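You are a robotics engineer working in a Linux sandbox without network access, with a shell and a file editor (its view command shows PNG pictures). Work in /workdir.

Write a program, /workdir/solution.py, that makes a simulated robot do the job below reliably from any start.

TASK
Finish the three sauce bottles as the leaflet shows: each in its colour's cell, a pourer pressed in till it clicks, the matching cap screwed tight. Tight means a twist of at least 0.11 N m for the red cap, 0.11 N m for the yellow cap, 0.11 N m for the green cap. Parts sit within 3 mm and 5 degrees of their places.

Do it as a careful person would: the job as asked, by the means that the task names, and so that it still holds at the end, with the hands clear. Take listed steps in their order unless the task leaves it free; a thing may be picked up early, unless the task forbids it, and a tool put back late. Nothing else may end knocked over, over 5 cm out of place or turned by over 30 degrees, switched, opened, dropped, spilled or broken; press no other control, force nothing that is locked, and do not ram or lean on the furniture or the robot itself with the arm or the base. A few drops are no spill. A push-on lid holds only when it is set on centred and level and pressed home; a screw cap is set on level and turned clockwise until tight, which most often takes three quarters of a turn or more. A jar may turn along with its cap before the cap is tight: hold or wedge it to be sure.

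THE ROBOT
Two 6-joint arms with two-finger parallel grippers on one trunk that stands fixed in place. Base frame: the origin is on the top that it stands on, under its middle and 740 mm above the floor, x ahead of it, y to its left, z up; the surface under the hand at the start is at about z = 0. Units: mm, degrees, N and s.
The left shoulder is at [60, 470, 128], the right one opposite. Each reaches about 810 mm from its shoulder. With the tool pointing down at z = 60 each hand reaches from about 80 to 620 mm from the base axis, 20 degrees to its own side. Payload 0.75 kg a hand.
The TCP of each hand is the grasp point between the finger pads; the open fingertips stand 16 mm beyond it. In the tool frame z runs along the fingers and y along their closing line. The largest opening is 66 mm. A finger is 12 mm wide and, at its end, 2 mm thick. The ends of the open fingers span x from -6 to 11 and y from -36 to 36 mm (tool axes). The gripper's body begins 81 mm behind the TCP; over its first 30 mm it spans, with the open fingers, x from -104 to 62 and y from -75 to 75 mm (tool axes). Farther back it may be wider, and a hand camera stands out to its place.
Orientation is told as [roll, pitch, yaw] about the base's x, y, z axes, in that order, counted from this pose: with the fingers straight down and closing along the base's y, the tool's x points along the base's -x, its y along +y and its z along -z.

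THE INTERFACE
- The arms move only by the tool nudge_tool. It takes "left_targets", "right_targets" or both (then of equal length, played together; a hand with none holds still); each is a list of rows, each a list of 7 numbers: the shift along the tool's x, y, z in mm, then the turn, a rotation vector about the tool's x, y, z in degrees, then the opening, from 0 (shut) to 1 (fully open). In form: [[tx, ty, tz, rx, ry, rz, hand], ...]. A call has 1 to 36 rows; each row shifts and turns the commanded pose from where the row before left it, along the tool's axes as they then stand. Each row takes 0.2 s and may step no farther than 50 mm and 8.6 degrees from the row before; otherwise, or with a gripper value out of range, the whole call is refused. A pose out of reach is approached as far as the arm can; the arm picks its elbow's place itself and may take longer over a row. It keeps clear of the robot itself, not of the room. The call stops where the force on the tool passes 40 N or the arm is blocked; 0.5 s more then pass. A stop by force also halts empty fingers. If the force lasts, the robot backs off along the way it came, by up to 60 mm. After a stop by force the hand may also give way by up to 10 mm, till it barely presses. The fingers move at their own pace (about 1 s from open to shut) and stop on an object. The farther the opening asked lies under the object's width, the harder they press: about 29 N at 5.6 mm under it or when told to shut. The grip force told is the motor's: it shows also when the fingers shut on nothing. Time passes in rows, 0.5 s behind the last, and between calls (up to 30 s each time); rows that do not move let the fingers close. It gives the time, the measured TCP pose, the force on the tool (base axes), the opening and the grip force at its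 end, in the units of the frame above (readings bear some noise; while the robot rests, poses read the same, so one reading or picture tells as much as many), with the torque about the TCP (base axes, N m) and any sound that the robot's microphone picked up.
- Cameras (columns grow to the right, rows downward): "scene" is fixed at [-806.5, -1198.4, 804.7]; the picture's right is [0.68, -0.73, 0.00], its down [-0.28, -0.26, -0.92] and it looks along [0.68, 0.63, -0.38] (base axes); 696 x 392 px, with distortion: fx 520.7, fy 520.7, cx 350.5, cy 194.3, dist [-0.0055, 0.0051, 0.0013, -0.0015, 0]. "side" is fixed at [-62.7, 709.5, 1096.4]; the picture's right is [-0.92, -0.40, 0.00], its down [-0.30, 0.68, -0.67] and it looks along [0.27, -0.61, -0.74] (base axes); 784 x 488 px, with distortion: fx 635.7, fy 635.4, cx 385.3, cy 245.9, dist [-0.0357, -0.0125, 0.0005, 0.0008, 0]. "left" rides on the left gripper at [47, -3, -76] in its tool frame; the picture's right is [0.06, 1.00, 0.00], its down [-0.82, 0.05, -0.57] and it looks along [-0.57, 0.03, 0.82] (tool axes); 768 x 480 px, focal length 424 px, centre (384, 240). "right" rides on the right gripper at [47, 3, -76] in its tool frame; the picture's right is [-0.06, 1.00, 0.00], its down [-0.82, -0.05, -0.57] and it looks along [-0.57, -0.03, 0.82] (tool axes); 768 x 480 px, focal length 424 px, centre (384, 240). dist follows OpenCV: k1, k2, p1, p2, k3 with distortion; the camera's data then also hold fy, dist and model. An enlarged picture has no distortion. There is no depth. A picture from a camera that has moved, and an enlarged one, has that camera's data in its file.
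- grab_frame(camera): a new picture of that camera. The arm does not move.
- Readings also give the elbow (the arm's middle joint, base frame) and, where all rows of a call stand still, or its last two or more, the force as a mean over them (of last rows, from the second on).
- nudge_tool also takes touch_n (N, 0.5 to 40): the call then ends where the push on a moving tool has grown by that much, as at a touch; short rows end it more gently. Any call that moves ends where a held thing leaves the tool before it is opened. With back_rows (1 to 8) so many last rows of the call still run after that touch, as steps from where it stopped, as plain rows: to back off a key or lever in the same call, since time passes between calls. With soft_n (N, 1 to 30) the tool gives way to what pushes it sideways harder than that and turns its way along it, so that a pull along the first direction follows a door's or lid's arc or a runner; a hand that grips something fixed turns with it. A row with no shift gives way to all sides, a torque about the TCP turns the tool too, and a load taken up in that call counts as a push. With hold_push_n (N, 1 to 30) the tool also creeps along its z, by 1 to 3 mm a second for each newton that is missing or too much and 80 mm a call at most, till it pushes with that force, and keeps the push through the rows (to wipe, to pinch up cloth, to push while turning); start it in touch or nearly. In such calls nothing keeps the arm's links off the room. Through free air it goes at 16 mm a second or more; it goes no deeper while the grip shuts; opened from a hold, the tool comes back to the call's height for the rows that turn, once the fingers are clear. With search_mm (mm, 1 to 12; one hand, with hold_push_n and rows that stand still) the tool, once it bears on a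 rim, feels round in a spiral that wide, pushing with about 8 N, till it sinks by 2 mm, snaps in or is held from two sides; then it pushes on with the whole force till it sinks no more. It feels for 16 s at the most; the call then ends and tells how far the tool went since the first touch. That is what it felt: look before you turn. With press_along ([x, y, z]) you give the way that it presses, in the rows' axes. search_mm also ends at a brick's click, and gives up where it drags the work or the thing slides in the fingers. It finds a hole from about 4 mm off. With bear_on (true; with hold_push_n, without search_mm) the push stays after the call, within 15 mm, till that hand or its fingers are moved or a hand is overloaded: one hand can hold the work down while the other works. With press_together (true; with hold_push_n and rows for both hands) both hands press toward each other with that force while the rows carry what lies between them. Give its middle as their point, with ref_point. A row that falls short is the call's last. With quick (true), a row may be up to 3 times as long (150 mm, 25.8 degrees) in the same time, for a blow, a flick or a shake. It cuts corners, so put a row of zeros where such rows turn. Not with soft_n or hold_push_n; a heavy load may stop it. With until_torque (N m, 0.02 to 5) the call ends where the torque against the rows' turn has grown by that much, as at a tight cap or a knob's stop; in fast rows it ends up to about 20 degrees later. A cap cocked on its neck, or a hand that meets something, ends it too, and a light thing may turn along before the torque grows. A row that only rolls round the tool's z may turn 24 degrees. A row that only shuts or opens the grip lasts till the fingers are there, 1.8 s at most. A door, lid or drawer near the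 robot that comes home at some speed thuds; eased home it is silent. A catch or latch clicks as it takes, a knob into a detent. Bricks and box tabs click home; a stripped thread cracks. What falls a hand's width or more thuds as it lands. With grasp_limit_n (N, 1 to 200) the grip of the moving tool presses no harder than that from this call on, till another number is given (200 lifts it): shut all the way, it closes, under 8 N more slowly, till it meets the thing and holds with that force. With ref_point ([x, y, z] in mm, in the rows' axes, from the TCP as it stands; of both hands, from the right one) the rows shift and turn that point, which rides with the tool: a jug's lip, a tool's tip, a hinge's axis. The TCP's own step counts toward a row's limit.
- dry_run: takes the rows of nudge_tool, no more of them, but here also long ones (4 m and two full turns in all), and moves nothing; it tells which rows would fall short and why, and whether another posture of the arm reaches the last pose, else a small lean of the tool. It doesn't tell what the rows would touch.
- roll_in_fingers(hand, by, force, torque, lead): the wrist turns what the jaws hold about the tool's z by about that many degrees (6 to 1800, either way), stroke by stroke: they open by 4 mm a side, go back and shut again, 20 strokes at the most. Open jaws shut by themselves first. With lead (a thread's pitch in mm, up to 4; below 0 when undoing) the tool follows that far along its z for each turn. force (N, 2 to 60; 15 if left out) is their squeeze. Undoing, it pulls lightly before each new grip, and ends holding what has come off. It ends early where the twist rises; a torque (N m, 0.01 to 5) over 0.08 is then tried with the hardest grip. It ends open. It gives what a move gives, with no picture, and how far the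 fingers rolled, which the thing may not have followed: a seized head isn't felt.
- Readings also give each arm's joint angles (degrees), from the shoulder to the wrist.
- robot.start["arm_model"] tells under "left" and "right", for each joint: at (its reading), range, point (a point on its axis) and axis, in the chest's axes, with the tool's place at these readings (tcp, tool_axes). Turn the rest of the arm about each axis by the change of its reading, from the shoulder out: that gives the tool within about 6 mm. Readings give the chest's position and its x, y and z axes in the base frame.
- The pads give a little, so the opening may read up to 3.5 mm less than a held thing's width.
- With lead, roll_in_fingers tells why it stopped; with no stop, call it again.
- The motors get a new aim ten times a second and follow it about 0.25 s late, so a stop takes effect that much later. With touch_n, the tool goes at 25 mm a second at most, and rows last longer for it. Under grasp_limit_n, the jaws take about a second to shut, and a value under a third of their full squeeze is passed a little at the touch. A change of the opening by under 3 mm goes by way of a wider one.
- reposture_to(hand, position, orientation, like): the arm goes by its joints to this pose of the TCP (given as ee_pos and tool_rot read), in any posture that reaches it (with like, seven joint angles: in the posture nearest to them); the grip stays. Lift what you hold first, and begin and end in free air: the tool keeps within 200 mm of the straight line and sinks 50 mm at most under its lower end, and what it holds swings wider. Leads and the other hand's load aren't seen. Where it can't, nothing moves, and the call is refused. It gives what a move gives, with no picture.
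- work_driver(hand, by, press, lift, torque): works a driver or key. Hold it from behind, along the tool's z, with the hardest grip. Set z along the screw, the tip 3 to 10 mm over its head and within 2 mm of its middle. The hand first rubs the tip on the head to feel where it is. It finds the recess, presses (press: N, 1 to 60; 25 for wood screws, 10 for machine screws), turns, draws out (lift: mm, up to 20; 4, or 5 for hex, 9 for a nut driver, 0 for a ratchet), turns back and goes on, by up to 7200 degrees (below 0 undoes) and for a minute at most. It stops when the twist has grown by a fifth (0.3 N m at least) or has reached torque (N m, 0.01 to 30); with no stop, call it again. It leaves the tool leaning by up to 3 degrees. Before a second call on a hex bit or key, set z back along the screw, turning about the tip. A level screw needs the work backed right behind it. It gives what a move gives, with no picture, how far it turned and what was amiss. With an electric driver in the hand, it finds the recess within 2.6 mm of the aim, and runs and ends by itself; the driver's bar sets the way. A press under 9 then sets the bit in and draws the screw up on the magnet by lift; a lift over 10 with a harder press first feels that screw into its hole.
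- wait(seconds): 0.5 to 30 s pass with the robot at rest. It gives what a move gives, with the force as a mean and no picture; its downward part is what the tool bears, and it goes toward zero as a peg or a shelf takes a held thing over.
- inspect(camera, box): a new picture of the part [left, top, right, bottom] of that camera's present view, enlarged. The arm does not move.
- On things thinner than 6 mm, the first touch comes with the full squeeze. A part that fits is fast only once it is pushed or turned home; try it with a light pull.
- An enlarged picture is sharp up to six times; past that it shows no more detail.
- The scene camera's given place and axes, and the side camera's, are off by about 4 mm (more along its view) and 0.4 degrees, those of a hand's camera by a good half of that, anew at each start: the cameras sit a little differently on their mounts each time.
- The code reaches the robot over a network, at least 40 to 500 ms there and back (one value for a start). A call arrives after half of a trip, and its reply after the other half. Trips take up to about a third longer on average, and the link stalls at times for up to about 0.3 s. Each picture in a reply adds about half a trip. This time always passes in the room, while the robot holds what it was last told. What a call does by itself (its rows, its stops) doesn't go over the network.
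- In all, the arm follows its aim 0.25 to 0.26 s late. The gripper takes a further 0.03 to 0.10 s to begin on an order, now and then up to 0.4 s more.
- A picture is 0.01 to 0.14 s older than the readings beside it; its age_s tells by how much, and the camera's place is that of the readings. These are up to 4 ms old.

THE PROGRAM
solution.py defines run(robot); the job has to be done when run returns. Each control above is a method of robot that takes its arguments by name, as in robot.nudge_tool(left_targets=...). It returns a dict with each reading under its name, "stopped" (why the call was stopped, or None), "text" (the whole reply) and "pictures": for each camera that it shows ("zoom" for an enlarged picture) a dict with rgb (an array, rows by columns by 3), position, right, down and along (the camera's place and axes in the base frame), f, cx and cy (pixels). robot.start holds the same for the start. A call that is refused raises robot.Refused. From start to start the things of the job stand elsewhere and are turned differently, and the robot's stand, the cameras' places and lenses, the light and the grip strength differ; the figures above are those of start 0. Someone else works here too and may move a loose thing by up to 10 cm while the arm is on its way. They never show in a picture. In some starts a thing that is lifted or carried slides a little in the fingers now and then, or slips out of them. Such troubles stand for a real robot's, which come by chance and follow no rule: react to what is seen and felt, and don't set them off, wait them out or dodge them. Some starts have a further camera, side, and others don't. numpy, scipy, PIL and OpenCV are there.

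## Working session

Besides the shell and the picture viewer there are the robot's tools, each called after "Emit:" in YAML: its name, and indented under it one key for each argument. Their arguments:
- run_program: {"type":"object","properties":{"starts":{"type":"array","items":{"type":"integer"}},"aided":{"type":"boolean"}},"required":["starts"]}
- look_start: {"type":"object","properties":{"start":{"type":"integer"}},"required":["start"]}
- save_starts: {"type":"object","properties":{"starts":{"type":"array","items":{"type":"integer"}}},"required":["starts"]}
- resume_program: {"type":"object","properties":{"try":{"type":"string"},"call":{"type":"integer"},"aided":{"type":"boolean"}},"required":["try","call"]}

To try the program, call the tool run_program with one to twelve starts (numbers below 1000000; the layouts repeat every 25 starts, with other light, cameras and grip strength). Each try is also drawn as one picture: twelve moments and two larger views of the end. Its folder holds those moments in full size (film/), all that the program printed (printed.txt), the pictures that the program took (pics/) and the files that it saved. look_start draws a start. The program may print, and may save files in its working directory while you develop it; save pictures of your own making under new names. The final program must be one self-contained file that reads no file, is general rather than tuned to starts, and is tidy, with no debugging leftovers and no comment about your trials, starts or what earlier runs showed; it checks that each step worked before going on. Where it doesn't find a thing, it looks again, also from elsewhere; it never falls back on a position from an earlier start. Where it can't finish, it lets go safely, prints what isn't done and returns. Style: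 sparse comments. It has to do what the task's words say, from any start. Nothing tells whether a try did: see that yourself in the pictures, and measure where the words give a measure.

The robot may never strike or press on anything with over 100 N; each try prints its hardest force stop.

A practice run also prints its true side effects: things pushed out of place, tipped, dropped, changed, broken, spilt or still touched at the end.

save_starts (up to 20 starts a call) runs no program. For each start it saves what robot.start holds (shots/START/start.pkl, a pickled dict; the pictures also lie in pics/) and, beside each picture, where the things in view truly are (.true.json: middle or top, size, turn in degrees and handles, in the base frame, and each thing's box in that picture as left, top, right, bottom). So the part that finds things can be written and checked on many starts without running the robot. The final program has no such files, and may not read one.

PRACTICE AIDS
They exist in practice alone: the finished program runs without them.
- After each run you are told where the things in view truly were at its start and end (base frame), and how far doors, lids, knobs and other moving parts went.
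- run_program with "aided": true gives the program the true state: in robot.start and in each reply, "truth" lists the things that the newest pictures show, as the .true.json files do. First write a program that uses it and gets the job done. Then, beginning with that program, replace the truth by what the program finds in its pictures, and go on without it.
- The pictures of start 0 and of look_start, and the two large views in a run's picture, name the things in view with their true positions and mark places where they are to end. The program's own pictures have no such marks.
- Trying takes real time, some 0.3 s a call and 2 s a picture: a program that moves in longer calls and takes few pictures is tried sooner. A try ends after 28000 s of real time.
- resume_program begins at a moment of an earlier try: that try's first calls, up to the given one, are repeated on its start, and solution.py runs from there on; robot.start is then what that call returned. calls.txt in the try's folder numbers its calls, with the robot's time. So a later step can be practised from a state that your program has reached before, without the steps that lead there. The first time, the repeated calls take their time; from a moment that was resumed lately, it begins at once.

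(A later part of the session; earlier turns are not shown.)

```bash
cd /workdir; cat src/j_job.py; cat dev/wrap.py
```

```text
# ---------------------------------------------------------------- the job

LEAD, TIGHT = 3.3, .16


class Job(Rig):
    """Fits the parts one by one."""

    def take(self, arm, part, hold, tool, views):
        """Closes the fingers on a part, after a last look from just before it."""
        shape, way = part.shape, tool[:3, 2]
        self.go(arm, arm.reach(drawn_back(tool, shape, hold.T) @ pose(-UP * 12)), grip=hold.opening)
        views = views + [self.look(arm)]
        if part.seat is None:
            for view in views:
                view.place()
            fit = fit_part(views, part, part.T, (2, 2, 2, 3, 3, 3), (3, 2, 1, 1))
            if not fit or fit['last'] < .25:
                raise Trouble('it is not before the fingers')
            part.loose = levelled(fit['T'])
        tool = aligned(tool, hold.T, levelled(part.T), shape)
        arm.settle(drawn_back(tool, shape, hold.T), .5 + shape.width / 50, 3, way)
        arm.line(tool, 5)
        if 2.5 < gap(arm.tool, tool)[:3] @ way < 12:
            arm.line(tool, 3)
        if norm(gap(arm.tool, tool)[:3]) > 4.5:
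            raise Trouble('the fingers did not get round it')
        reached = inv(arm.tool) @ tool
        arm.send([], grip=0, rest=3)
        if not -4 < arm.opening - hold.width < 1.2 + hold.width / 40:
            raise Trouble('the fingers did not close on it as they should')
        arm.held, arm.hold, arm.width = part, shifted(hold.T, reached[:3, 3] * [1, 0, 1]), hold.width

    def lift(self, arm):
        """Raises the held part clear of where it stands; gives a picture of it."""
        part = arm.held
        self.clicked, part.seat, part.loose = False, None, part.T
        sunk = part.shape.level + part.shape.entry - part.T[2, 3]
        arm.line(shifted(arm.tool, UP * (sunk + 12 if 0 < sunk < part.shape.entry + 5 else 30)), 5)
        return self.look(arm)

    def let_go(self, arm):
        """Opens the fingers and draws them back."""
        shape, hold = arm.held.shape, arm.hold
        arm.relax()
        arm.held = None
        arm.send([], grip=arm.opening + shape.opening - shape.width, rest=2)
        arm.line(drawn_back(arm.tool, shape, hold), 6)

    def set_down(self, arm, plan):
        """Sets the held part where it is best taken anew, or else where it came from."""
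        part = arm.held
        tool = plan.to_table(arm, Hold(arm.hold, 0, arm.width, arm.width + part.shape.opening - part.shape.width, 0))[1]
        tool = aligned(arm.tool, arm.hold, part.loose, part.shape) if tool is None else tool
        T = tool @ arm.hold
        self.go(arm, arm.reach(shifted(tool, UP * 30)))
        self.look(arm)
        tool = aligned(tool, arm.hold, T, part.shape)
        arm.line(shifted(tool, UP * 6), 6)
        arm.line(shifted(tool, -UP * 2.5), 1.5, rest=1)
        T = arm.tool @ arm.hold
        part.loose = standing(T) if T[2, 2] > .7 else T
        self.let_go(arm)

    def sight_place(self, part, view):
        """Where the held part must go, by a picture; None if that does not show."""
        place = self.caddy_in(view) @ part.home
        if part.shape is BOTTLE:
            return None if view.over_caddy is None else place
        below = part.beneath[-1].shape
        fit = find_top([view], below, shifted(place, UP * (below.level - part.shape.level)))
        seen = shifted(fit['T'], UP * (part.shape.level - below.level))
        return seen if fit['share'] > (.7 if below is BOTTLE else .9) and norm(gap(place, seen)[:3]) < 4 else None

    def line_up(self, arm, tool):
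        """Brings the held part to just over its place; gives the tool's pose for when it is home."""
        part, view, place = arm.held, self.look(arm), None
        shape, home = part.shape, self.room.caddy @ part.home
        if shape is BOTTLE:
            signs = apply(self.room.caddy, CADDY_SPOTS[EDGE_CLASS != PALE])
        else:
            signs = apply(home, lathe((8, 6), (16, 6), (24, 6))) + UP * 20 * (shape is CAP)
        for height in (60, 25, 95):
            self.go(arm, self.vantage(arm, view, shifted(tool, UP * (shape.entry + height)), signs))
            view = self.look(arm)
            seen = self.sight_place(part, view)
            place = place if seen is None else seen
            if place is not None and height == 25:
                break
        if place is None or norm(gap(home, place)[:3]) > 15:
            raise Trouble('its place is not where it was')
        self.go(arm, arm.reach(shifted(tool, UP * (shape.entry + 15))))
        for _ in range(3):
            hold = arm.hold
            if shape is CAP and (angle(hold[:3, 2], -UP) > 6 or norm(hold[:2, 3]) > 3):
                raise Trouble('it sits askew in the fingers')
            tool = aligned(tool, pose(hold[:3, 3], DOWN) if shape is CAP else hold, place, shape)
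            arm.settle(shifted(tool, UP * shape.entry), .6)
            self.look(arm)
            if norm(arm.hold[:3, 3] - hold[:3, 3]) < 1.2:
                return tool
        raise Trouble('it keeps sliding in the fingers')

    def lower(self, arm, tool, height, step=2.):
        """Lowers the tool to a height over a pose; tells by how much it stays above that pose."""
        arm.line(shifted(tool, UP * height), step, rest=1)
        return apply(arm.tool, arm.tip)[2] - apply(tool, arm.tip)[2]

    def enter(self, arm, tool):
        """Gets the held part over the rim of its place."""
        shape = arm.held.shape
        aim, low, high = {BOTTLE: (24, -9, 29), POURER: (3, -9, 6.5), CAP: (1, 3.5, 12)}[shape]
        for _ in range(3):
            tool = self.line_up(arm, tool)
            height = self.lower(arm, tool, aim)
            if height > high:
                height = self.lower(arm, tool, max(aim, height - 9))
            if low < height <= high:
                return tool
            arm.relax()
            arm.line(shifted(tool, UP * (shape.entry + 15)), 5)
        raise Trouble('it does not go in')

    def press(self, arm):
        """Pushes the held pourer down till it clicks."""
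        light = arm.force[2]
        for _ in range(16):
            if self.clicked or arm.force[2] - light > 28:
                break
            if arm.send([shifted(arm.command, -UP * 2.5)], rest=1)['stopped']:
                break
        return self.clicked

    def stroke(self, arm):
        """The angles between which the wrist is free to roll."""
        rolls = np.arange(-165, 166, 10.)
        free = self.room.clearance(arm, [np.r_[arm.q[:5], roll] for roll in rolls], CAP.opening, arm.held.beneath)
        runs = ndimage.label(free > min(7, free.max() - 1))[0]
        return rolls[runs == runs[np.argmin(abs(rolls - arm.q[5]) + 999 * (runs == 0))]][[0, -1]]

    def tighten(self, arm, idle):
        """Turns on by small steps; tells whether the cap holds against a twist well over the idle one."""
        twists = []
        for _ in range(12):
            arm.roll(1.5, 1, rest=1)
            twists.append(arm.twist - idle)
            if len(twists) > 1 and np.mean(twists[-2:]) > TIGHT + .08:
                return True
            if len(twists) > 3 and np.mean(twists[-2:]) < .05:
                return False
        return np.mean(twists[-5:]) > TIGHT

    def screw(self, arm):
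        """Turns the held cap down, stroke by stroke, till it is tight."""
        (low, high), idle, turned = self.stroke(arm), [], 0
        while turned < 1500:
            if arm.q[5] > high - 35:
                arm.send([], grip=CAP.opening - 5, rest=2)
                arm.roll(low - arm.q[5], 8)
                idle.append(-arm.twist)
                arm.send([], grip=0, rest=3)
            before, usual = arm.q[5], np.median(idle or [.1])
            stopped = arm.roll(min(high - 20 - before, 100), 5, LEAD, until_torque=.1)['stopped']
            turned += max(arm.q[5] - before, 10)
            if not stopped and arm.twist < usual + .08:
                idle.append(arm.twist)
            elif self.tighten(arm, usual):
                return True
        return False

    def fasten(self, arm, tool):
        """Takes the held part home from within the rim, and lets go; tells whether that was felt to work."""
        part = arm.held
        part.seat = part.home
        if part.shape is BOTTLE:
            felt = self.lower(arm, tool, -2, 3) < 4
        else:
            felt = self.press(arm) if part.shape is POURER else self.screw(arm)
        self.let_go(arm)
        self.calibration.new_place(self.room.caddy, 1.5)
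        return felt

    def check(self, arm, part):
        """Measures a part in the caddy; tells whether it is home."""
        shape, home = part.shape, part.home
        views = self.inspect(arm, apply(self.room.caddy @ home, UP * shape.height * .8), 170 + shape.height / 3, 3, 165)
        caddy = self.caddy_in(views[-1])
        if shape is POURER:
            fits = [find_top(views, shape, caddy @ home, np.arange(-1.5, 12, .5))]
        else:
            fits = [fit_part(views, part, caddy @ shifted(home, UP * up), (2, 2, 4, 3, 3, 5), (5, 3, 2, 1, 1))
                    for up in (0, 6, 12)]
        fit = max(filter(None, fits), key=lambda fit: fit['share'], default=None)
        if not fit or fit['share'] < (.85 if shape is POURER else .3):
            part.lose((caddy @ home)[:3, 3])
            raise Trouble('it is not in its place')
        part.seat = inv(caddy) @ fit['T']
        return norm(gap(home, part.seat)[:3]) < 2.8 and angle(part.seat[:3, 2], UP) < 4.5

    def advance(self, part):
        """One grasp: fits a part, or brings it to where the next grasp can."""
        if part.T is None:
            self.find_again(part)
        arm = Plan(self.arms, part).choose()[0]
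        views = self.examine(arm, part) if part.seat is None else []
        plan = Plan(self.arms, part)
        taker, hold, tool = plan.choose(arm)
        if taker is not arm:
            return
        self.take(arm, part, hold, tool, views)
        if part.seat is None or part.shape is BOTTLE:
            self.lift(arm)
            tool = plan.to_place(arm, hold._replace(T=arm.hold))[1]
            if tool is None:
                self.set_down(arm, plan)
                return
            tool = self.enter(arm, tool)
        felt = self.fasten(arm, tool)
        part.done = self.check(arm, part) and felt
        if not part.done:
            raise Trouble('it is not home')

    def free_hands(self, part):
        """After a trouble, lets go of the part where that is safe, and backs off."""
        for arm in [arm for arm in self.arms if arm not in self.parked]:
            arm.relax()
            if not arm.held:
                arm.send([], grip=max(arm.opening, arm.opening + 8, part.shape.opening), rest=2)
                arm.line(arm.tool @ pose(-UP * 40), 6)
            elif part.seat is not None:
                self.let_go(arm)
            else:
                arm.line(shifted(arm.tool, UP * 40), 5)
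                self.set_down(arm, Plan(self.arms, part))

    def attempt(self, what, step, *arguments):
        try:
            step(*arguments)
            return True
        except (Trouble, self.robot.Refused) as trouble:
            print(f'{what}: {trouble}')
            return False

    def finish(self, part):
        """One round of attempts at a part."""
        part.rounds, troubles = part.rounds + 1, 0
        for _ in range(8):
            if not self.attempt(part, self.advance, part):
                troubles += 1
                any(self.attempt(part, self.free_hands, part) for _ in range(3))
            if part.done or troubles == 3:
                return

    def next_part(self):
        """Bottles go first, then pourers, then caps, each time the easiest; what keeps failing waits till the end."""
        def urgency(part):
            return part.rounds > 1, ORDER.index(part.shape), part.rounds

        parts = [part for part in self.room.parts
                 if not part.done and part.rounds < 3 and len(part.beneath) == ORDER.index(part.shape)]
        parts = [part for part in parts if urgency(part) == min(map(urgency, parts))]
        return min(parts, key=lambda part: np.inf if part.T is None else Plan(self.arms, part).prospect(part.T),
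                   default=None)

    def work(self):
        if any(self.attempt('survey', self.survey) for _ in range(3)):
            while not any(arm.held for arm in self.arms) and (part := self.next_part()):
                self.finish(part)
        for arm in self.arms:
            self.attempt('parking', self.park, arm)
        left = [str(part) for part in self.room.parts if not part.done]
        print('Not done: ' + ', '.join(left) if left else 'All three bottles are finished.')


def run(robot):
    Job(robot).work()


# ================= development wrapper (not part of the final program)
import pickle as _pk, time as _tm, traceback as _tb, os as _os
np.set_printoptions(linewidth=250, suppress=True, precision=1)
class _D: n=0; txt=None; clock=0; truth={}; t0=_tm.process_time(); quiet=0; replies=[]; job=None
def _p(*a):
    if _D.txt is None: _D.txt=open('out.txt','w')
    print('%4d %5.0f'%(_D.n,_D.clock),*a,file=_D.txt,flush=True)
class _Robot:
    def __init__(s,r): s.r=r; s.start=r.start; s.Refused=r.Refused; s.note(r.start); _D.replies.append(('start',{},s.strip(r.start)))
    def strip(s,r):
        r=dict(r); r['pictures']={k:{a:b for a,b in p.items() if a!='rgb'} for k,p in r.get('pictures',{}).items()}; return r
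    def note(s,r):
        for t in r.get('truth') or []:
            n=t['name']
            if any(w in n for w in('bottle','cap','caddy','pourer','leaflet')):
                c=np.array(t['centre']); L=_D.truth.setdefault(n,[])
                if 'pourer' in n:
                    if not any(norm(c-o)<2.5 for o in L[-12:]): L.append(c); _p('      truth',n,t['centre'],t['tilt'])
                elif not L or norm(c-L[-1])>2.5: L.append(c); _p('      truth',n,t['centre'],t['yaw'],t['tilt'])
    def __getattr__(s,name):
        f=getattr(s.r,name)
        def g(**kw):
            r=f(**kw); _D.n+=1; _D.clock=r.get('clock',_D.clock); s.note(r); _D.replies.append((name,kw,s.strip(r)))
            if name=='nudge_tool':
                side='left' if 'left_targets' in kw else 'right'
                extra=[l for l in r['text'].split('\n') if not l.startswith(('left','right','clock','chest','stops so'))]
                _p('    .',side[0],len(kw[side+'_targets']),np.array(r[side+'_ee_pos']),'g',r[side+'_finger_gap'],'F',np.array(r[side+'_force']),'tz',r[side+'_ft_torque'][2],'q6',r[side+'_joint angles'][6],*(['>>',r['stopped'],' / '.join(extra)[:300]] if r['stopped'] or extra else []))
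            return r
        return g
def _fmt(a):
    if isinstance(a,Arm): return a.side
    if isinstance(a,Part): return COLOURS[a.cell][0]+a.shape.name+('' if a.T is None else '%s t%d'%(a.centre.round(),angle(a.T[:3,2],UP)))
    if isinstance(a,Hold): return 'hold(slant %d w %d %s)'%(a.slant,a.width,a.T[:3,3])
    if isinstance(a,np.ndarray) and a.shape==(4,4): return 'T%s z%s'%(a[:3,3],(a[:3,2]*100).round())
    if isinstance(a,(list,tuple)): return '['+' '.join(map(_fmt,a))+']'
    if isinstance(a,View): return 'v%d'%a.n
    if isinstance(a,float): return '%.2f'%a
    if callable(a) or isinstance(a,Plan): return ''
    return str(a)
def _trace(cls,name,enter=True,quiet=False):
    if not hasattr(cls,name): return
    f=getattr(cls,name)
    def g(self,*a,**k):
        if enter: _p('>',name,*map(_fmt,a))
        _D.quiet+=quiet; t=_tm.process_time()
        try: r=f(self,*a,**k)
        except Trouble as e: _p('! ',name,'TROUBLE',e); raise
        finally: _D.quiet-=quiet
        t=_tm.process_time()-t
        if r is not None: _p('<',name,_fmt(r),'cpu %.0f'%t if t>3 else '')
        return r
    setattr(cls,name,g)
def _draw(views,part,T,tag):
    ims=[]
    for v in views[-4:]:
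        im=v.rgb[...,::-1].copy(); e=outline(v,part.shape,part.colour,T)
        if e:
            for p in e[1]: cv2.circle(im,(int(p[0]*16),int(p[1]*16)),16,(255,255,0),-1,16,4)
        cv2.putText(im,'%d'%v.n,(5,25),0,.8,(255,255,255),2); ims.append(im)
    cv2.imwrite('z%04d_%s.jpg'%(_D.n,tag),np.hstack(ims))
_fit0,_best0,_look0,_watch0,_caddy0,_hol0,_settle0=fit_part,best_fit,Arm.look,Rig.watch_hold,Rig.watch_caddy,hollowness,Arm.settle
def fit_part(views,part,T,*a,**k):
    f=_fit0(views,part,T,*a,**k)
    if not _D.quiet:
        held=views[-1].arm.held is part
        if f:
            d=gap(T,f['T']); d=np.kron(np.eye(2),views[-1].tool[:3,:3].T)@d if held else d
            _p('   fit','held' if held else '',part.shape.name,len(views),'share %.2f last %.2f'%(f['share'],f['last']),d)
            if not held: _draw(views,part,f['T'],part.shape.name)
        else: _p('   fit',part,'NONE')
    return f
def best_fit(views,part,guesses,reaches):
    _D.quiet+=1; f=_best0(views,part,guesses,reaches); _D.quiet-=1
    if not _D.quiet:
        _p('   best',part.shape.name,f and ('%.2f'%f['share'],gap(guesses[0],f['T']),_fmt(f['T'])))
        if f: _draw(views,part,f['T'],'best')
    return f
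_top0=find_top
def find_top(views,shape,T,*a):
    f=_top0(views,shape,T,*a); _p('   top',shape.name,'share %.2f'%f['share'],(inv(T)@f['T'])[:3,3]); ims=[]
    for v in views:
        im=v.rgb[...,::-1].copy()
        for p in v.project(apply(f['T'],ring(10.7 if shape is BOTTLE else 2.5,shape.height,20))): cv2.circle(im,(int(p[0]*16),int(p[1]*16)),14,(255,255,0),-1,16,4)
        ims.append(im)
    cv2.imwrite('z%04d_top.jpg'%_D.n,np.hstack(ims)); return f
def _look(self):
    v=_look0(self); v.n=_D.n; return v
def _watch(self,arm,view):
    _watch0(self,arm,view); _p('   hold',_fmt(arm.hold)); 
    keep=view.labels; _draw([view],arm.held,view.tool@arm.hold,'held')
def _caddy(self,view):
    c=self.calibration; before=c.places and c.caddy; T=view.T; n=len(c.places); m=len(c.sightings); _caddy0(self,view)
    if view.over_caddy is not None or len(c.sightings)>m:
        _p('   caddy',view.arm.side,'NEW PLACE' if len(c.places)>n else '','added' if len(c.sightings)>m else 'local',gap(before@pose(UP*46),T@inv(view.over_caddy)@pose(UP*46)) if n and view.over_caddy is not None else '')
def hollowness(view,T):
    h=_hol0(view,T)
    if h is not None: _p('   hollow',view.n,'%.2f'%h,_fmt(T))
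    return h
def _settle(self,T,*a,**k):
    n=_D.n; r=_settle0(self,T,*a,**k); _p('   settle',_D.n-n,gap(T,self.tool)); return r
Arm.look,Rig.watch_hold,Rig.watch_caddy,Arm.settle=_look,_watch,_caddy,_settle
for _n in 'survey calibrate find_again examine take let_go set_down line_up enter press screw tighten fasten check advance finish free_hands lift stroke'.split(): _trace(Job,_n)
for _n in 'sight_place lower next_part'.split(): _trace(Job,_n,False)
for _n in 'choose'.split(): _trace(Plan,_n,False)
_trace(Search,'find',True,True)
_run0=run
def run(robot):
    init=Job.__init__
    def keep(self,r): _D.job=self; init(self,r)
    Job.__init__=keep
    try: _run0(_Robot(robot))
    except Exception: _p('CRASH',_tb.format_exc()); print(_tb.format_exc()[-600:])
    j=_D.job; _p('END',sum(p.done for p in j.room.parts),'cpu %.0f'%(_tm.process_time()-_D.t0)); print(_D.n,'calls')
    _pk.dump(_D.replies,open('replies.pkl','wb'))
```

Emit:
run_program:
  starts: [4,0,1,9,14]
  aided: true

```text
start 4: the program ran to its end; ended at 908 s after 463 calls; force stops 0; side effects: none; picture: runs/013_start4/film.png
truly, at the start (base frame, mm): marble caddy middle [261.0, -10.0, 23.0], turned -159.0 degrees; red sauce bottle middle [347.0, 141.0, 56.0], turned -119.0 degrees; yellow sauce bottle middle [249.0, 340.0, 66.0], turned -62.0 degrees; green sauce bottle middle [158.0, 241.0, 56.0], turned -30.0 degrees; white pourer middle [441.0, 22.0, 12.0], turned 136.0 degrees; red cap middle [382.0, -323.0, 18.0], turned -7.0 degrees; white pourer middle [427.0, 116.0, 12.0], turned -168.0 degrees; yellow cap middle [239.0, -286.0, 18.0], turned -90.0 degrees; white pourer middle [283.0, -142.0, 22.0], turned 72.0 degrees; green cap middle [515.0, -191.0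, 18.0], turned 139.0 degrees; cap board middle [340.0, -190.0, 10.0], turned -90.0 degrees; pepper sauce leaflet middle [594.0, 84.0, 133.0], turned -85.0 degrees; bottle board middle [339.0, 304.0, 5.0], turned -91.0 degrees
truly, at the end (base frame, mm): marble caddy middle [261.0, -10.0, 23.0], turned -160.0 degrees; red sauce bottle middle [332.0, 17.0, 68.0], turned -161.0 degrees; yellow sauce bottle middle [261.0, -10.0, 68.0], turned 20.0 degrees; green sauce bottle middle [190.0, -36.0, 68.0], turned -72.0 degrees; white pourer middle [261.0, -10.0, 127.0], turned 84.0 degrees; red cap middle [332.0, 17.0, 126.0], turned 77.0 degrees; white pourer middle [332.0, 17.0, 127.0], turned 173.0 degrees; yellow cap middle [261.0, -10.0, 126.0], turned 54.0 degrees; white pourer middle [190.0, -36.0, 127.0], turned 114.0 degrees; green cap middle [190.0, -36.0, 126.0], turned -79.0 degrees; blue dish cloth middle [331.0, -472.0, 19.0]; bottle board middle [339.0, 304.0, 5.0], turned -91.0 degrees; red napkin middle [351.0, 610.0, 13.0]; cap board middle [340.0, -190.0, 10.0], turned -90.0 degrees
truly, parts that move: white praline box back wall turns from 90 (shut) to 0 (open) degrees: -0 at the start, -0 to -0 on the way, -0 at the end; white praline box lid turns from 90 (shut) to 0 (open) degrees: 0 at the start, 0 to 0 on the way, 0 at the end; white praline box right lid wing turns from 90 (shut) to 0 (open) degrees: 0 at the start, 0 to 0 on the way, 0 at the end; white praline box lid flap turns from 90 (shut) to 0 (open) degrees: 0 at the start, 0 to 0 on the way, 0 at the end
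pourer of the yellow cell: the fingers did not close on it as they should
All three bottles are finished.
463 calls

start 0: the program ran to its end; ended at 884 s after 397 calls; force stops 0; side effects: none; picture: runs/013_start0/film.png
truly, at the start (base frame, mm): marble caddy middle [340.0, 35.0, 23.0], turned -179.0 degrees; red sauce bottle middle [374.0, 193.0, 66.0], turned 134.0 degrees; yellow sauce bottle middle [513.0, 222.0, 56.0], turned 130.0 degrees; green sauce bottle middle [192.0, 73.0, 21.0], turned -118.0 degrees; white pourer middle [175.0, -244.0, 12.0], turned -118.0 degrees; red cap middle [203.0, -117.0, 18.0], turned 59.0 degrees; white pourer middle [452.0, -410.0, 9.0], turned 175.0 degrees; yellow cap middle [380.0, -322.0, 28.0], turned -70.0 degrees; white pourer middle [400.0, -39.0, 12.0], turned 168.0 degrees; green cap middle [314.0, -196.0, 22.0], turned -114.0 degrees; cap board middle [340.0, -290.0, 10.0], turned -90.0 degrees; bottle board middle [322.0, 208.0, 5.0], turned -89.0 degrees; pepper sauce leaflet middle [612.0, -36.0, 133.0], turned -91.0 degrees; blue dish cloth middle [331.0, -572.0, 19.0]
truly, at the end (base frame, mm): marble caddy middle [340.0, 35.0, 23.0], turned -179.0 degrees; red sauce bottle middle [416.0, 36.0, 68.0], turned 179.0 degrees; yellow sauce bottle middle [339.0, 36.0, 68.0], turned -89.0 degrees; green sauce bottle middle [192.0, 73.0, 21.0], turned -118.0 degrees; white pourer middle [339.0, 36.0, 127.0], turned -120.0 degrees; red cap middle [416.0, 36.0, 126.0], turned 150.0 degrees; white pourer middle [452.0, -410.0, 9.0], turned 175.0 degrees; yellow cap middle [339.0, 36.0, 126.0], turned 8.0 degrees; white pourer middle [416.0, 36.0, 127.0], turned -137.0 degrees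; green cap middle [314.0, -196.0, 22.0], turned -114.0 degrees; red napkin middle [351.0, 509.0, 13.0]; blue dish cloth middle [331.0, -572.0, 19.0]; cap board middle [340.0, -290.0, 10.0], turned -90.0 degrees; bottle board middle [322.0, 208.0, 5.0], turned -89.0 degrees
truly, parts that move: white praline box right lid wing turns from 90 (shut) to 0 (open) degrees: 0 at the start, 0 to 0 on the way, 0 at the end; white praline box right front ear turns from 90 (shut) to 0 (open) degrees: -0 at the start, -0 to -0 on the way, -0 at the end; white praline box right side turns from 90 (shut) to 0 (open) degrees: 0 at the start, 0 to 0 on the way, 0 at the end
bottle of the green cell: no way to take it
bottle of the green cell: no way to take it
bottle of the green cell: no way to take it
bottle of the green cell: no way to take it
bottle of the green cell: no way to take it
bottle of the green cell: no way to take it
bottle of the green cell: no way to take it
bottle of the green cell: no way to take it
bottle of the green cell: no way to take it
Not done: cap of the green cell, bottle of the green cell, pourer of the green cell
397 calls

start 1: the program ran to its end; ended at 1546 s after 609 calls; force stops 0; side effects: none; picture: runs/013_start1/film.png
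truly, at the start (base frame, mm): marble caddy middle [262.0, 136.0, 23.0], turned 178.0 degrees; red sauce bottle middle [430.0, 74.0, 56.0], turned -117.0 degrees; yellow sauce bottle middle [340.0, 38.0, 56.0], turned -148.0 degrees; green sauce bottle middle [232.0, 263.0, 56.0], turned 141.0 degrees; white pourer middle [426.0, -237.0, 11.0], turned 149.0 degrees; red cap middle [327.0, -241.0, 18.0], turned -123.0 degrees; white pourer middle [306.0, -47.0, 12.0], turned -29.0 degrees; yellow cap middle [214.0, -152.0, 18.0], turned 92.0 degrees; white pourer middle [392.0, -263.0, 12.0], turned -179.0 degrees; green cap middle [362.0, -25.0, 15.0], turned 7.0 degrees; cap board middle [339.0, -137.0, 10.0], turned -89.0 degrees; pepper sauce leaflet middle [587.0, 120.0, 133.0], turned -86.0 degrees; blue dish cloth middle [331.0, -422.0, 19.0]; bottle board middle [431.0, 420.0, 5.0], turned -90.0 degrees
truly, at the end (base frame, mm): marble caddy middle [262.0, 136.0, 23.0], turned 178.0 degrees; red sauce bottle middle [338.0, 133.0, 68.0], turned 176.0 degrees; yellow sauce bottle middle [262.0, 136.0, 68.0], turned -94.0 degrees; green sauce bottle middle [186.0, 139.0, 68.0], turned 86.0 degrees; white pourer middle [262.0, 136.0, 127.0], turned -124.0 degrees; red cap middle [338.0, 133.0, 126.0], turned 97.0 degrees; white pourer middle [186.0, 139.0, 127.0], turned -39.0 degrees; yellow cap middle [262.0, 136.0, 126.0], turned 11.0 degrees; white pourer middle [338.0, 133.0, 127.0], turned -93.0 degrees; green cap middle [186.0, 139.0, 126.0], turned -5.0 degrees; blue dish cloth middle [331.0, -422.0, 19.0]; bottle board middle [431.0, 420.0, 5.0], turned -90.0 degrees; red napkin middle [351.0, 659.0, 13.0]; cap board middle [339.0, -137.0, 10.0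], turned -89.0 degrees
pourer of the green cell: it is not before the fingers
pourer of the green cell: it is not where it was
All three bottles are finished.
609 calls

start 9: the program ran to its end; ended at 1288 s after 567 calls; force stops 0; side effects: none; picture: runs/013_start9/film.png
truly, at the start (base frame, mm): marble caddy middle [253.0, 11.0, 23.0], turned -102.0 degrees; red sauce bottle middle [410.0, 145.0, 56.0], turned -114.0 degrees; yellow sauce bottle middle [541.0, 317.0, 21.0], turned 132.0 degrees; green sauce bottle middle [312.0, 382.0, 28.0], turned -179.0 degrees; white pourer middle [384.0, -138.0, 12.0], turned -125.0 degrees; red cap middle [191.0, -204.0, 18.0], turned -114.0 degrees; white pourer middle [399.0, -51.0, 12.0], turned 74.0 degrees; yellow cap middle [425.0, -273.0, 28.0], turned 82.0 degrees; white pourer middle [449.0, 4.0, 12.0], turned -85.0 degrees; green cap middle [237.0, -145.0, 18.0], turned 170.0 degrees; bottle board middle [340.0, 260.0, 5.0], turned -90.0 degrees; cap board middle [340.0, -240.0, 10.0], turned -90.0 degrees; pepper sauce leaflet middle [600.0, 3.0, 133.0], turned -93.0 degrees
truly, at the end (base frame, mm): marble caddy middle [252.0, 11.0, 23.0], turned -102.0 degrees; red sauce bottle middle [269.0, 85.0, 68.0], turned 167.0 degrees; yellow sauce bottle middle [252.0, 11.0, 68.0], turned -103.0 degrees; green sauce bottle middle [236.0, -63.0, 68.0], turned 166.0 degrees; white pourer middle [236.0, -63.0, 127.0], turned -109.0 degrees; red cap middle [269.0, 85.0, 126.0], turned 91.0 degrees; white pourer middle [252.0, 11.0, 127.0], turned 92.0 degrees; yellow cap middle [252.0, 11.0, 126.0], turned -88.0 degrees; white pourer middle [269.0, 85.0, 127.0], turned -103.0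 degrees; green cap middle [236.0, -63.0, 126.0], turned -98.0 degrees; blue dish cloth middle [331.0, -522.0, 19.0]; red napkin middle [351.0, 559.0, 13.0]; bottle board middle [340.0, 260.0, 5.0], turned -90.0 degrees; cap board middle [340.0, -240.0, 10.0], turned -90.0 degrees
pourer of the yellow cell: it is not before the fingers
pourer of the yellow cell: it is not where it was
pourer of the red cell: the fingers did not get round it
cap of the red cell: it sits askew in the fingers
All three bottles are finished.
567 calls

start 14: the program ran to its end; ended at 1120 s after 526 calls; force stops 0; side effects: none; picture: runs/013_start14/film.png
truly, at the start (base frame, mm): marble caddy middle [310.0, 20.0, 23.0], turned -90.0 degrees; red sauce bottle middle [345.0, 158.0, 54.0], turned -90.0 degrees; yellow sauce bottle middle [332.0, 397.0, 28.0], turned -180.0 degrees; green sauce bottle middle [421.0, 343.0, 56.0], turned -109.0 degrees; white pourer middle [431.0, 40.0, 12.0], turned -113.0 degrees; red cap middle [438.0, -364.0, 18.0], turned 10.0 degrees; white pourer middle [194.0, 35.0, 12.0], turned 3.0 degrees; yellow cap middle [438.0, -65.0, 18.0], turned -24.0 degrees; white pourer middle [383.0, 35.0, 12.0], turned 57.0 degrees; green cap middle [175.0, -248.0, 18.0], turned -144.0 degrees; bottle board middle [340.0, 260.0, 5.0], turned -90.0 degrees; cap board middle [342.0, -215.0, 10.0], turned -73.0 degrees; pepper sauce leaflet middle [591.0, 58.0, 133.0], turned -92.0 degrees; red napkin middle [351.0, 559.0, 13.0]
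truly, at the end (base frame, mm): marble caddy middle [310.0, 20.0, 23.0], turned -90.0 degrees; red sauce bottle middle [310.0, 96.0, 68.0], turned -92.0 degrees; yellow sauce bottle middle [310.0, 20.0, 68.0], turned 88.0 degrees; green sauce bottle middle [310.0, -56.0, 68.0], turned 179.0 degrees; white pourer middle [310.0, 96.0, 127.0], turned -48.0 degrees; red cap middle [310.0, 96.0, 126.0], turned -137.0 degrees; white pourer middle [310.0, 20.0, 127.0], turned 33.0 degrees; yellow cap middle [310.0, 20.0, 126.0], turned 157.0 degrees; green cap middle [310.0, -56.0, 126.0], turned -2.0 degrees; blue dish cloth middle [331.0, -522.0, 19.0]; red napkin middle [351.0, 559.0, 13.0]; bottle board middle [340.0, 260.0, 5.0], turned -90.0 degrees; cap board middle [342.0, -215.0, 10.0], turned -73.0 degrees
cap of the yellow cell: it is not before the fingers
cap of the yellow cell: it is not where it was
All three bottles are finished.
526 calls
```

View /workdir/runs/013_start0/film.png

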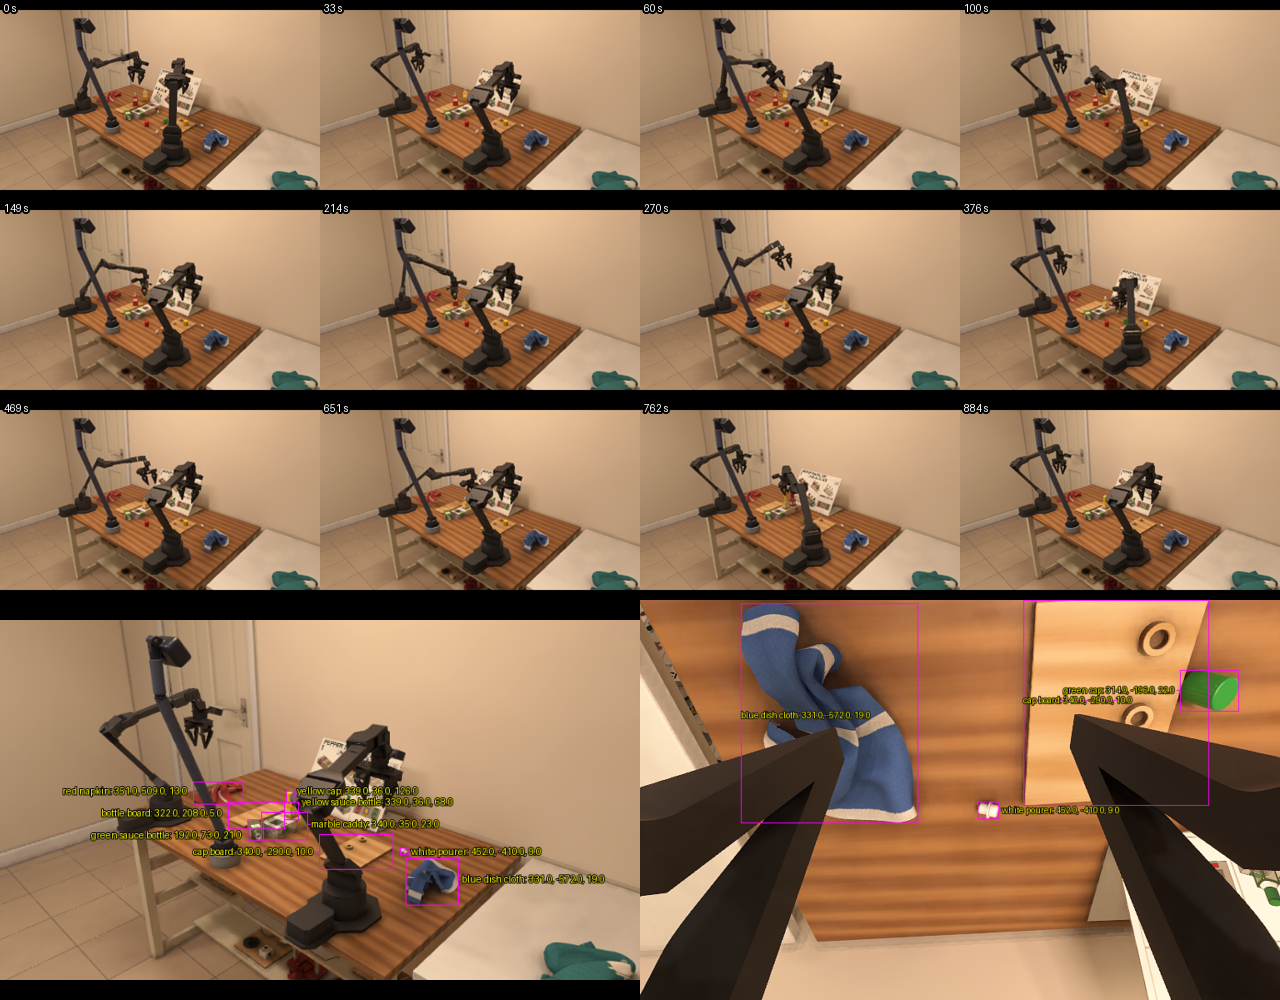

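```bash
cd /workdir; cat lg.sh; cat exp/rp.py; grep -n "TROUBLE" runs/013_start{4,1,9,14}/out.txt; grep -n "< find\|END" runs/013_start0/out.txt
```

```text
#!/bin/bash
# lg.sh run from to [pattern to leave out]
awk -v a=${2:-0} -v b=${3:-99999} '$1>=a && $1<=b' /workdir/runs/$1/out.txt | grep -Ev "${4:-zzzz}" | sed 's/  */ /g; s/\[ /[/g; s/\. / /g' | cut -c1-${W:-170}
"""replay a recorded run with its own solution.py; replay(run, upto) -> module, job, views by call number"""
import sys,glob,pickle,types,os,tempfile
import numpy as np,cv2
class Stop(BaseException): pass
def replay(run,upto=10**9,source=None):
    d=f'/workdir/runs/{run}'; R=pickle.load(open(d+'/replies.pkl','rb'))
    files=sorted(f for f in glob.glob(d+'/pics/*.png'))
    start=[f for f in files if os.path.basename(f).startswith('000_')]; files=[f for f in files if f not in start]
    class Rob:
        class Refused(Exception): pass
        def __init__(s): s.start=R[0][2]; s.k=0; s.p=0
        def __getattr__(s,name):
            def f(**kw):
                s.k+=1
                if s.k>upto or s.k>=len(R): raise Stop
                n,_,r=R[s.k]
                if n!=name: print('diverged at',s.k); raise Stop
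                for c,p in r['pictures'].items(): p['rgb']=cv2.imread(files[s.p])[...,::-1].copy(); s.p+=1
                return r
            return f
    M=types.ModuleType('M'); exec(compile(open(source or d+'/solution.py').read(),'SOL','exec'),M.__dict__)
    os.makedirs('/tmp/rp',exist_ok=True); os.chdir('/tmp/rp'); views={}; look=M.Arm.look
    def keep(self):
        v=look(self); views[v.n]=v; return v
    M.Arm.look=keep
    try: M.run(Rob())
    except Stop: pass
    os.chdir('/workdir')
    return M,M._D.job,views
if __name__=='__main__':
    M,job,views=replay(sys.argv[1])
    out={n:dict(T=v.T,tool=v.tool,f=v.f,centre=v.centre,opening=v.opening,rgb=v.rgb,labels=v.labels,over_caddy=v.over_caddy) for n,v in views.items()}
    pickle.dump((out,job.room.caddy),open('/tmp/views_%s.pkl'%sys.argv[1],'wb'))
runs/013_start4/out.txt:433: 206   369 !  take TROUBLE the fingers did not close on it as they should
runs/013_start4/out.txt:434: 206   369 !  advance TROUBLE the fingers did not close on it as they should
runs/013_start1/out.txt:352: 167   379 !  take TROUBLE it is not before the fingers
runs/013_start1/out.txt:353: 167   379 !  advance TROUBLE it is not before the fingers
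runs/013_start1/out.txt:366: 176   400 !  examine TROUBLE it is not where it was
runs/013_start1/out.txt:367: 176   400 !  advance TROUBLE it is not where it was
runs/013_start9/out.txt:427: 217   467 !  take TROUBLE it is not before the fingers
runs/013_start9/out.txt:428: 217   467 !  advance TROUBLE it is not before the fingers
runs/013_start9/out.txt:441: 226   482 !  examine TROUBLE it is not where it was
runs/013_start9/out.txt:442: 226   482 !  advance TROUBLE it is not where it was
runs/013_start9/out.txt:639: 319   656 !  take TROUBLE the fingers did not get round it
runs/013_start9/out.txt:640: 319   656 !  advance TROUBLE the fingers did not get round it
runs/013_start9/out.txt:1050: 505  1118 !  line_up TROUBLE it sits askew in the fingers
runs/013_start9/out.txt:1051: 505  1118 !  enter TROUBLE it sits askew in the fingers
runs/013_start9/out.txt:1052: 505  1118 !  advance TROUBLE it sits askew in the fingers
runs/013_start14/out.txt:761: 353   688 !  take TROUBLE it is not before the fingers
runs/013_start14/out.txt:762: 353   688 !  advance TROUBLE it is not before the fingers
runs/013_start14/out.txt:775: 362   702 !  examine TROUBLE it is not where it was
runs/013_start14/out.txt:776: 362   702 !  advance TROUBLE it is not where it was
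67:  61   102 < find T[ 200.3 -115.8    0.7] z[ -1.  -1. 100.] 
69:  61   102 < find T[ 377.6 -321.1   10.2] z[  0.   1. 100.] 
71:  61   102 < find T[ 312.  -200.8    1.9] z[-2. 28. 96.] 
73:  61   102 < find T[371.4 193.3  10.5] z[ -0.   0. 100.] cpu 3
75:  61   102 < find T[511.6 222.7   0.7] z[ -2.   0. 100.] 
77:  61   102 < find T[216.2 122.   19.8] z[-48. -88.   2.] 
79:  61   102 < find T[ 450.8 -397.5   13.9] z[ -7. -93. -35.] 
81:  61   102 < find T[ 172.  -243.1    0.6] z[  2.   2. 100.] 
83:  61   102 < find T[398.6 -37.4   2.1] z[-11.  -5.  99.] 
826: 397   884 END 6 cpu 151
```

```bash
cd /workdir; ./lg.sh 013_start4 190 225 'caddy|settle'; echo; ./lg.sh 013_start9 300 335 'caddy|settle'
```

```text
 191 340  l 10 [293.5 10.2 216 ] g 66.1 F [6.9 -17.4 4.8] tz 0.1 q6 129.4
 193 342  l 6 [331.1 14.2 219 ] g 66.1 F [-12.4 16.7 -8.6] tz 0.05 q6 146.3
 194 342 top pourer share 1.00 [0.2 0.5 0 ]
 194 342 < check True 
 194 342 < next_part ypourer[438 18 13.] t2 
 194 342 > finish ypourer[438 18 13.] t2
 194 342 > advance ypourer[438 18 13.] t2
 194 342 < choose [left hold(slant 7 w 13 [5.9 0 28 ]) T[439.8 17.5 30 ] z[15 -9 -98.]] 
 194 342 > examine left ypourer[438 18 13.] t2
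 195 347  l 8 [401.5 51.9 153.4] g 66.1 F [13.2 -15.1 1.7] tz -0.09 q6 82.6
 197 353  l 30 [478.5 72.6 141.4] g 66.1 F [-9.6 8.3 -0.5] tz -0.06 q6 -133.3
 199 356  l 6 [422.5 60.4 161.4] g 66.1 F [11.6 -16.3 2.2] tz 0.06 q6 -84.5
 200 356 best pourer ('0.77', array([-0.9, 0.3, 0.3, -0.2, 3.4, -0.5]), 'T[437.9 17.9 1.8] z[3 3 100.]')
 200 356 < examine [v196 v198 v200] 
 200 356 < choose [left hold(slant 7 w 13 [5.9 0 28 ]) T[440.6 18 30.3] z[9 -9 -99.]] 
 200 356 > take left ypourer[438 18 14.] t2 hold(slant 7 w 13 [5.9 0 28 ]) T[440.6 18 30.3] z[9 -9 -99.] [v196 v198 v200]
 201 362  l 20 [440.7 25.3 60.8] g 27.2 F [-9.9 11.3 0.8] tz 0.01 q6 26.4
 202 362 fit pourer 4 share 0.81 last 0.81 [-0.2 0.4 0.1 1.2 -0.6 0.2]
 203 364  l 7 [440 23.4 50.1] g 27.2 F [-2 1.2 3.1] tz 0.0 q6 27.1
 204 366  l 7 [440.3 22.4 53 ] g 27.2 F [3.6 -5 4.1] tz 0.03 q6 27.1
 205 367  l 5 [442.9 22.7 26 ] g 27.2 F [-6.1 9.2 2.1] tz -0.01 q6 27.0
 206 369  l 3 [443.3 23 24.9] g 19.2 F [-14.7 17.9 0.2] tz -0.02 q6 27.3
 206 369 ! take TROUBLE the fingers did not close on it as they should
 206 369 ! advance TROUBLE the fingers did not close on it as they should
 206 369 > free_hands ypourer[438 18 14.] t0
 207 370 truth white pourer [443.0, 22.0, 16.0] 0
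 207 370  l 2 [444.3 21.6 28.3] g 19.2 F [-6.1 7.6 -0.6] tz -0.02 q6 27.3
 208 371  l 2 [444.2 21.4 28.5] g 27.5 F [-9.4 12.7 -2.1] tz -0.02 q6 27.3
 209 373  l 7 [439.2 22.9 62.7] g 27.5 F [-0.7 2.2 -6.8] tz -0.05 q6 27.0
 209 373 > advance ypourer[438 18 14.] t0
 209 373 < choose [left hold(slant 7 w 13 [5.9 0 28 ]) T[439.7 17.5 30.4] z[12 -5 -99.]] 
 209 373 > examine left ypourer[438 18 14.] t0
 210 375  l 8 [420.7 69.4 152.3] g 65.9 F [15.8 -14.8 1.8] tz 0.09 q6 49.5
 212 382  l 26 [478.5 72.4 145.2] g 65.9 F [-1.7 1.1 1.6] tz -0.08 q6 -132.9
 214 383  l 4 [441.5 67.5 158.5] g 65.9 F [13.5 -12.8 2.2] tz -0.04 q6 -126.4
 215 383 best pourer ('0.79', array([2.1, -0.3, 0.1, -0.8, 0.7, 2.1]), 'T[439.7 18 2 ] z[1 1 100.]')
 215 383 < examine [v211 v213 v215] 
 215 383 < choose [left hold(slant 7 w 13 [5.9 0 28 ]) T[442 17.3 30.5] z[10 -7 -99.]] 
 215 383 > take left ypourer[440 18 14.] t1 hold(slant 7 w 13 [5.9 0 28 ]) T[442 17.3 30.5] z[10 -7 -99.] [v211 v213 v215]
 216 390  l 23 [442.4 23.8 60.2] g 27.0 F [-14.7 17.9 -1.8] tz 0.03 q6 22.8
 217 390 fit pourer 4 share 0.82 last 0.80 [-0.3 -0.1 0.2 0.4 -0.3 0.4]
 218 392  l 7 [440.8 22.4 50.5] g 27.0 F [-6.2 7.7 1.4] tz 0.01 q6 22.8
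 219 394  l 7 [441.9 21.4 54.7] g 27.0 F [-0.9 -1.1 3.4] tz 0.08 q6 22.8
 220 396  l 7 [442.7 22.3 53.4] g 27.0 F [2.8 -5 5.7] tz 0.02 q6 22.6
 221 398  l 5 [444.2 21.1 29.4] g 27.0 F [-0.3 -0.3 4.1] tz 0.03 q6 23.1
 222 399  l 3 [444.3 21.2 28.1] g 12.3 F [-8.7 10 1.1] tz -0.01 q6 23.1
 222 399 > lift left
 223 401 truth white pourer [444.0, 21.0, 46.0] 1
 223 401  l 7 [445.3 20.6 62.3] g 12.3 F [7.4 -9.2 -3.5] tz 0.01 q6 22.7
 224 401 fit held pourer 1 share 0.61 last 0.69 [-0.1 -0.1 -0.8 0 0.3 -0 ]
 224 401 fit held pourer 1 share 0.69 last 0.78 [0.5 -0.1 -2.7 0 -1.2 -0 ]
 224 401 hold T[5.2 -0.1 27.7] z[-14 0 -99.]
 224 401 < lift v224 
 224 401 > enter left T[259 -14.7 143.5] z[5 -13 -99.]
 224 401 > line_up left T[259 -14.7 143.5] z[5 -13 -99.]
 225 401 fit held pourer 1 share 0.64 last 0.73 [0.2 -0 -0.5 0 -0.1 -0 ]
 225 401 fit held pourer 1 share 0.69 last 0.78 [0.7 -0 -2 0 -1.5 -0 ]
 225 401 hold T[5.4 -0.1 27.2] z[-13 0 -99.]

 300 614  r 3 [225.6 -86.4 226.2] g 66.2 F [-0.7 0 -6.7] tz -0.05 q6 -2.1
 302 619  r 18 [257.7 -44.8 225.1] g 66.2 F [-14.3 -19.2 -9.2] tz -0.12 q6 111.0
 304 622  r 6 [209.7 -54.3 226.2] g 66.2 F [7.8 17.5 7.1] tz -0.02 q6 92.7
 305 622 top pourer share 1.00 [-0.5 -0.3 0 ]
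 305 622 < check True 
 305 622 < next_part rpourer[445 1 13.] t3 
 305 622 > finish rpourer[445 1 13.] t3
 305 622 > advance rpourer[445 1 13.] t3
 305 622 < choose [left hold(slant 7 w 13 [5.9 0 28 ]) T[445.3 -0.6 29.7] z[14 -10 -99.]] 
 305 622 > examine left rpourer[445 1 13.] t3
 306 627  r 13 [228.2 -424 278.6] g 66.2 F [7.4 2.7 6.6] tz -0.01 q6 9.9
 307 630  l 15 [398.5 6.9 133.2] g 65.4 F [-10 15.7 -2.1] tz 0.01 q6 127.2
 309 638  l 33 [483.7 43.5 146.7] g 65.4 F [-16 13.8 -4.8] tz 0.11 q6 -127.6
 311 642  l 9 [420.6 51.9 153.9] g 65.4 F [12.7 -18.3 2.6] tz 0.06 q6 -53.6
 312 642 best pourer ('0.77', array([-0.4, -0.6, -0.2, -3 , 3.9, -3.2]), 'T[445.4 0.7 0.9] z[1 5 100.]')
 312 642 < examine [v308 v310 v312] 
 312 642 < choose [left hold(slant 7 w 13 [5.9 0 28 ]) T[446.9 0.3 29.5] z[7 -15 -99.]] 
 312 642 > take left rpourer[445 1 13.] t2 hold(slant 7 w 13 [5.9 0 28 ]) T[446.9 0.3 29.5] z[7 -15 -99.] [v308 v310 v312]
 313 646  l 10 [445.7 1.1 59.1] g 26.3 F [-19.3 23.5 -2.8] tz -0.04 q6 -2.3
 314 646 fit pourer 4 share 0.79 last 0.78 [-0.4 1.1 0.5 1.5 0.1 0.1]
 315 648  l 7 [446.6 -3.1 51.4] g 26.3 F [-5.3 6.7 2.6] tz -0.02 q6 -1.5
 316 651  l 7 [445.3 -2.7 51.1] g 26.3 F [-13.9 17.3 -1 ] tz -0.04 q6 -1.4
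 317 653  l 7 [445.5 -3.4 51.1] g 26.3 F [-15 20.6 -1.7] tz -0.05 q6 -1.6
 318 655  l 5 [448 -5.6 32.4] g 26.3 F [4 -5 6.3] tz 0.01 q6 -1.4
 319 656  l 2 [446.6 -3.8 20.1] g 26.3 F [9.1 -12.7 3.3] tz 0.01 q6 -1.4
 319 656 ! take TROUBLE the fingers did not get round it
 319 656 ! advance TROUBLE the fingers did not get round it
 319 656 > free_hands rpourer[445 2 13.] t0
 320 657  l 2 [446.3 -3.5 20 ] g 26.3 F [-7.9 9.1 -3.2] tz 0.01 q6 -1.7
 321 658  l 2 [446.2 -3.4 20.5] g 34.3 F [-10.9 14.5 -4.6] tz -0.03 q6 -1.7
 322 660  l 7 [443.9 -0.3 59.5] g 34.3 F [-2.2 2.4 -7.1] tz 0.02 q6 -1.7
 322 660 > advance rpourer[445 2 13.] t0
 322 660 < choose [left hold(slant 15 w 13 [8.4 0 28.1]) T[445.5 1.1 30.7] z[15 -21 -97.]] 
 322 660 > examine left rpourer[445 2 13.] t0
 323 664  l 10 [407.3 16.9 163 ] g 65.6 F [11.4 -19.5 1.2] tz -0.14 q6 -50.6
 325 667  l 10 [484.4 49.9 145.8] g 65.6 F [-19.2 15.9 -6 ] tz 0.02 q6 -128.6
 327 675  l 33 [383.6 -30.8 150.2] g 65.6 F [12.5 -21.6 2.5] tz -0.02 q6 133.9
 328 675 best pourer ('0.73', array([0.1, -0.5, -1 , -0.4, 0.9, -6.9]), 'T[445.1 1.3 0.3] z[2 1 100.]')
 328 675 < examine [v324 v326 v328] 
 328 675 < choose [left hold(slant 15 w 13 [8.4 0 28.1]) T[446.1 0.8 29.6] z[14 -21 -97.]] 
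 328 675 > take left rpourer[445 1 12.] t0 hold(slant 15 w 13 [8.4 0 28.1]) T[446.1 0.8 29.6] z[14 -21 -97.] [v324 v326 v328]
 329 681  l 18 [443.4 2.4 61.9] g 26.4 F [-5.4 5.5 2.3] tz -0.02 q6 -1.0
 330 681 fit pourer 4 share 0.76 last 0.74 [0.1 0.2 0.5 -0.4 -0.6 -0.4]
 331 684  l 7 [441.1 -1.1 52.4] g 26.4 F [-13.9 17.2 0.3] tz 0.13 q6 0.0
 332 686  l 7 [442.8 -1.4 53.5] g 26.4 F [-7.1 8.6 1.9] tz 0.05 q6 -0.2
 333 688  l 7 [441 -0.4 52.2] g 26.4 F [-11.3 15.1 0.3] tz 0.1 q6 0.0
 334 690  l 7 [441.9 -0.8 52.8] g 26.4 F [-10.9 14.9 0.8] tz 0.04 q6 -0.2
 335 692  l 5 [446.2 -5.4 28.5] g 26.4 F [-14.8 19.1 -0.6] tz 0.02 q6 -0.2
```

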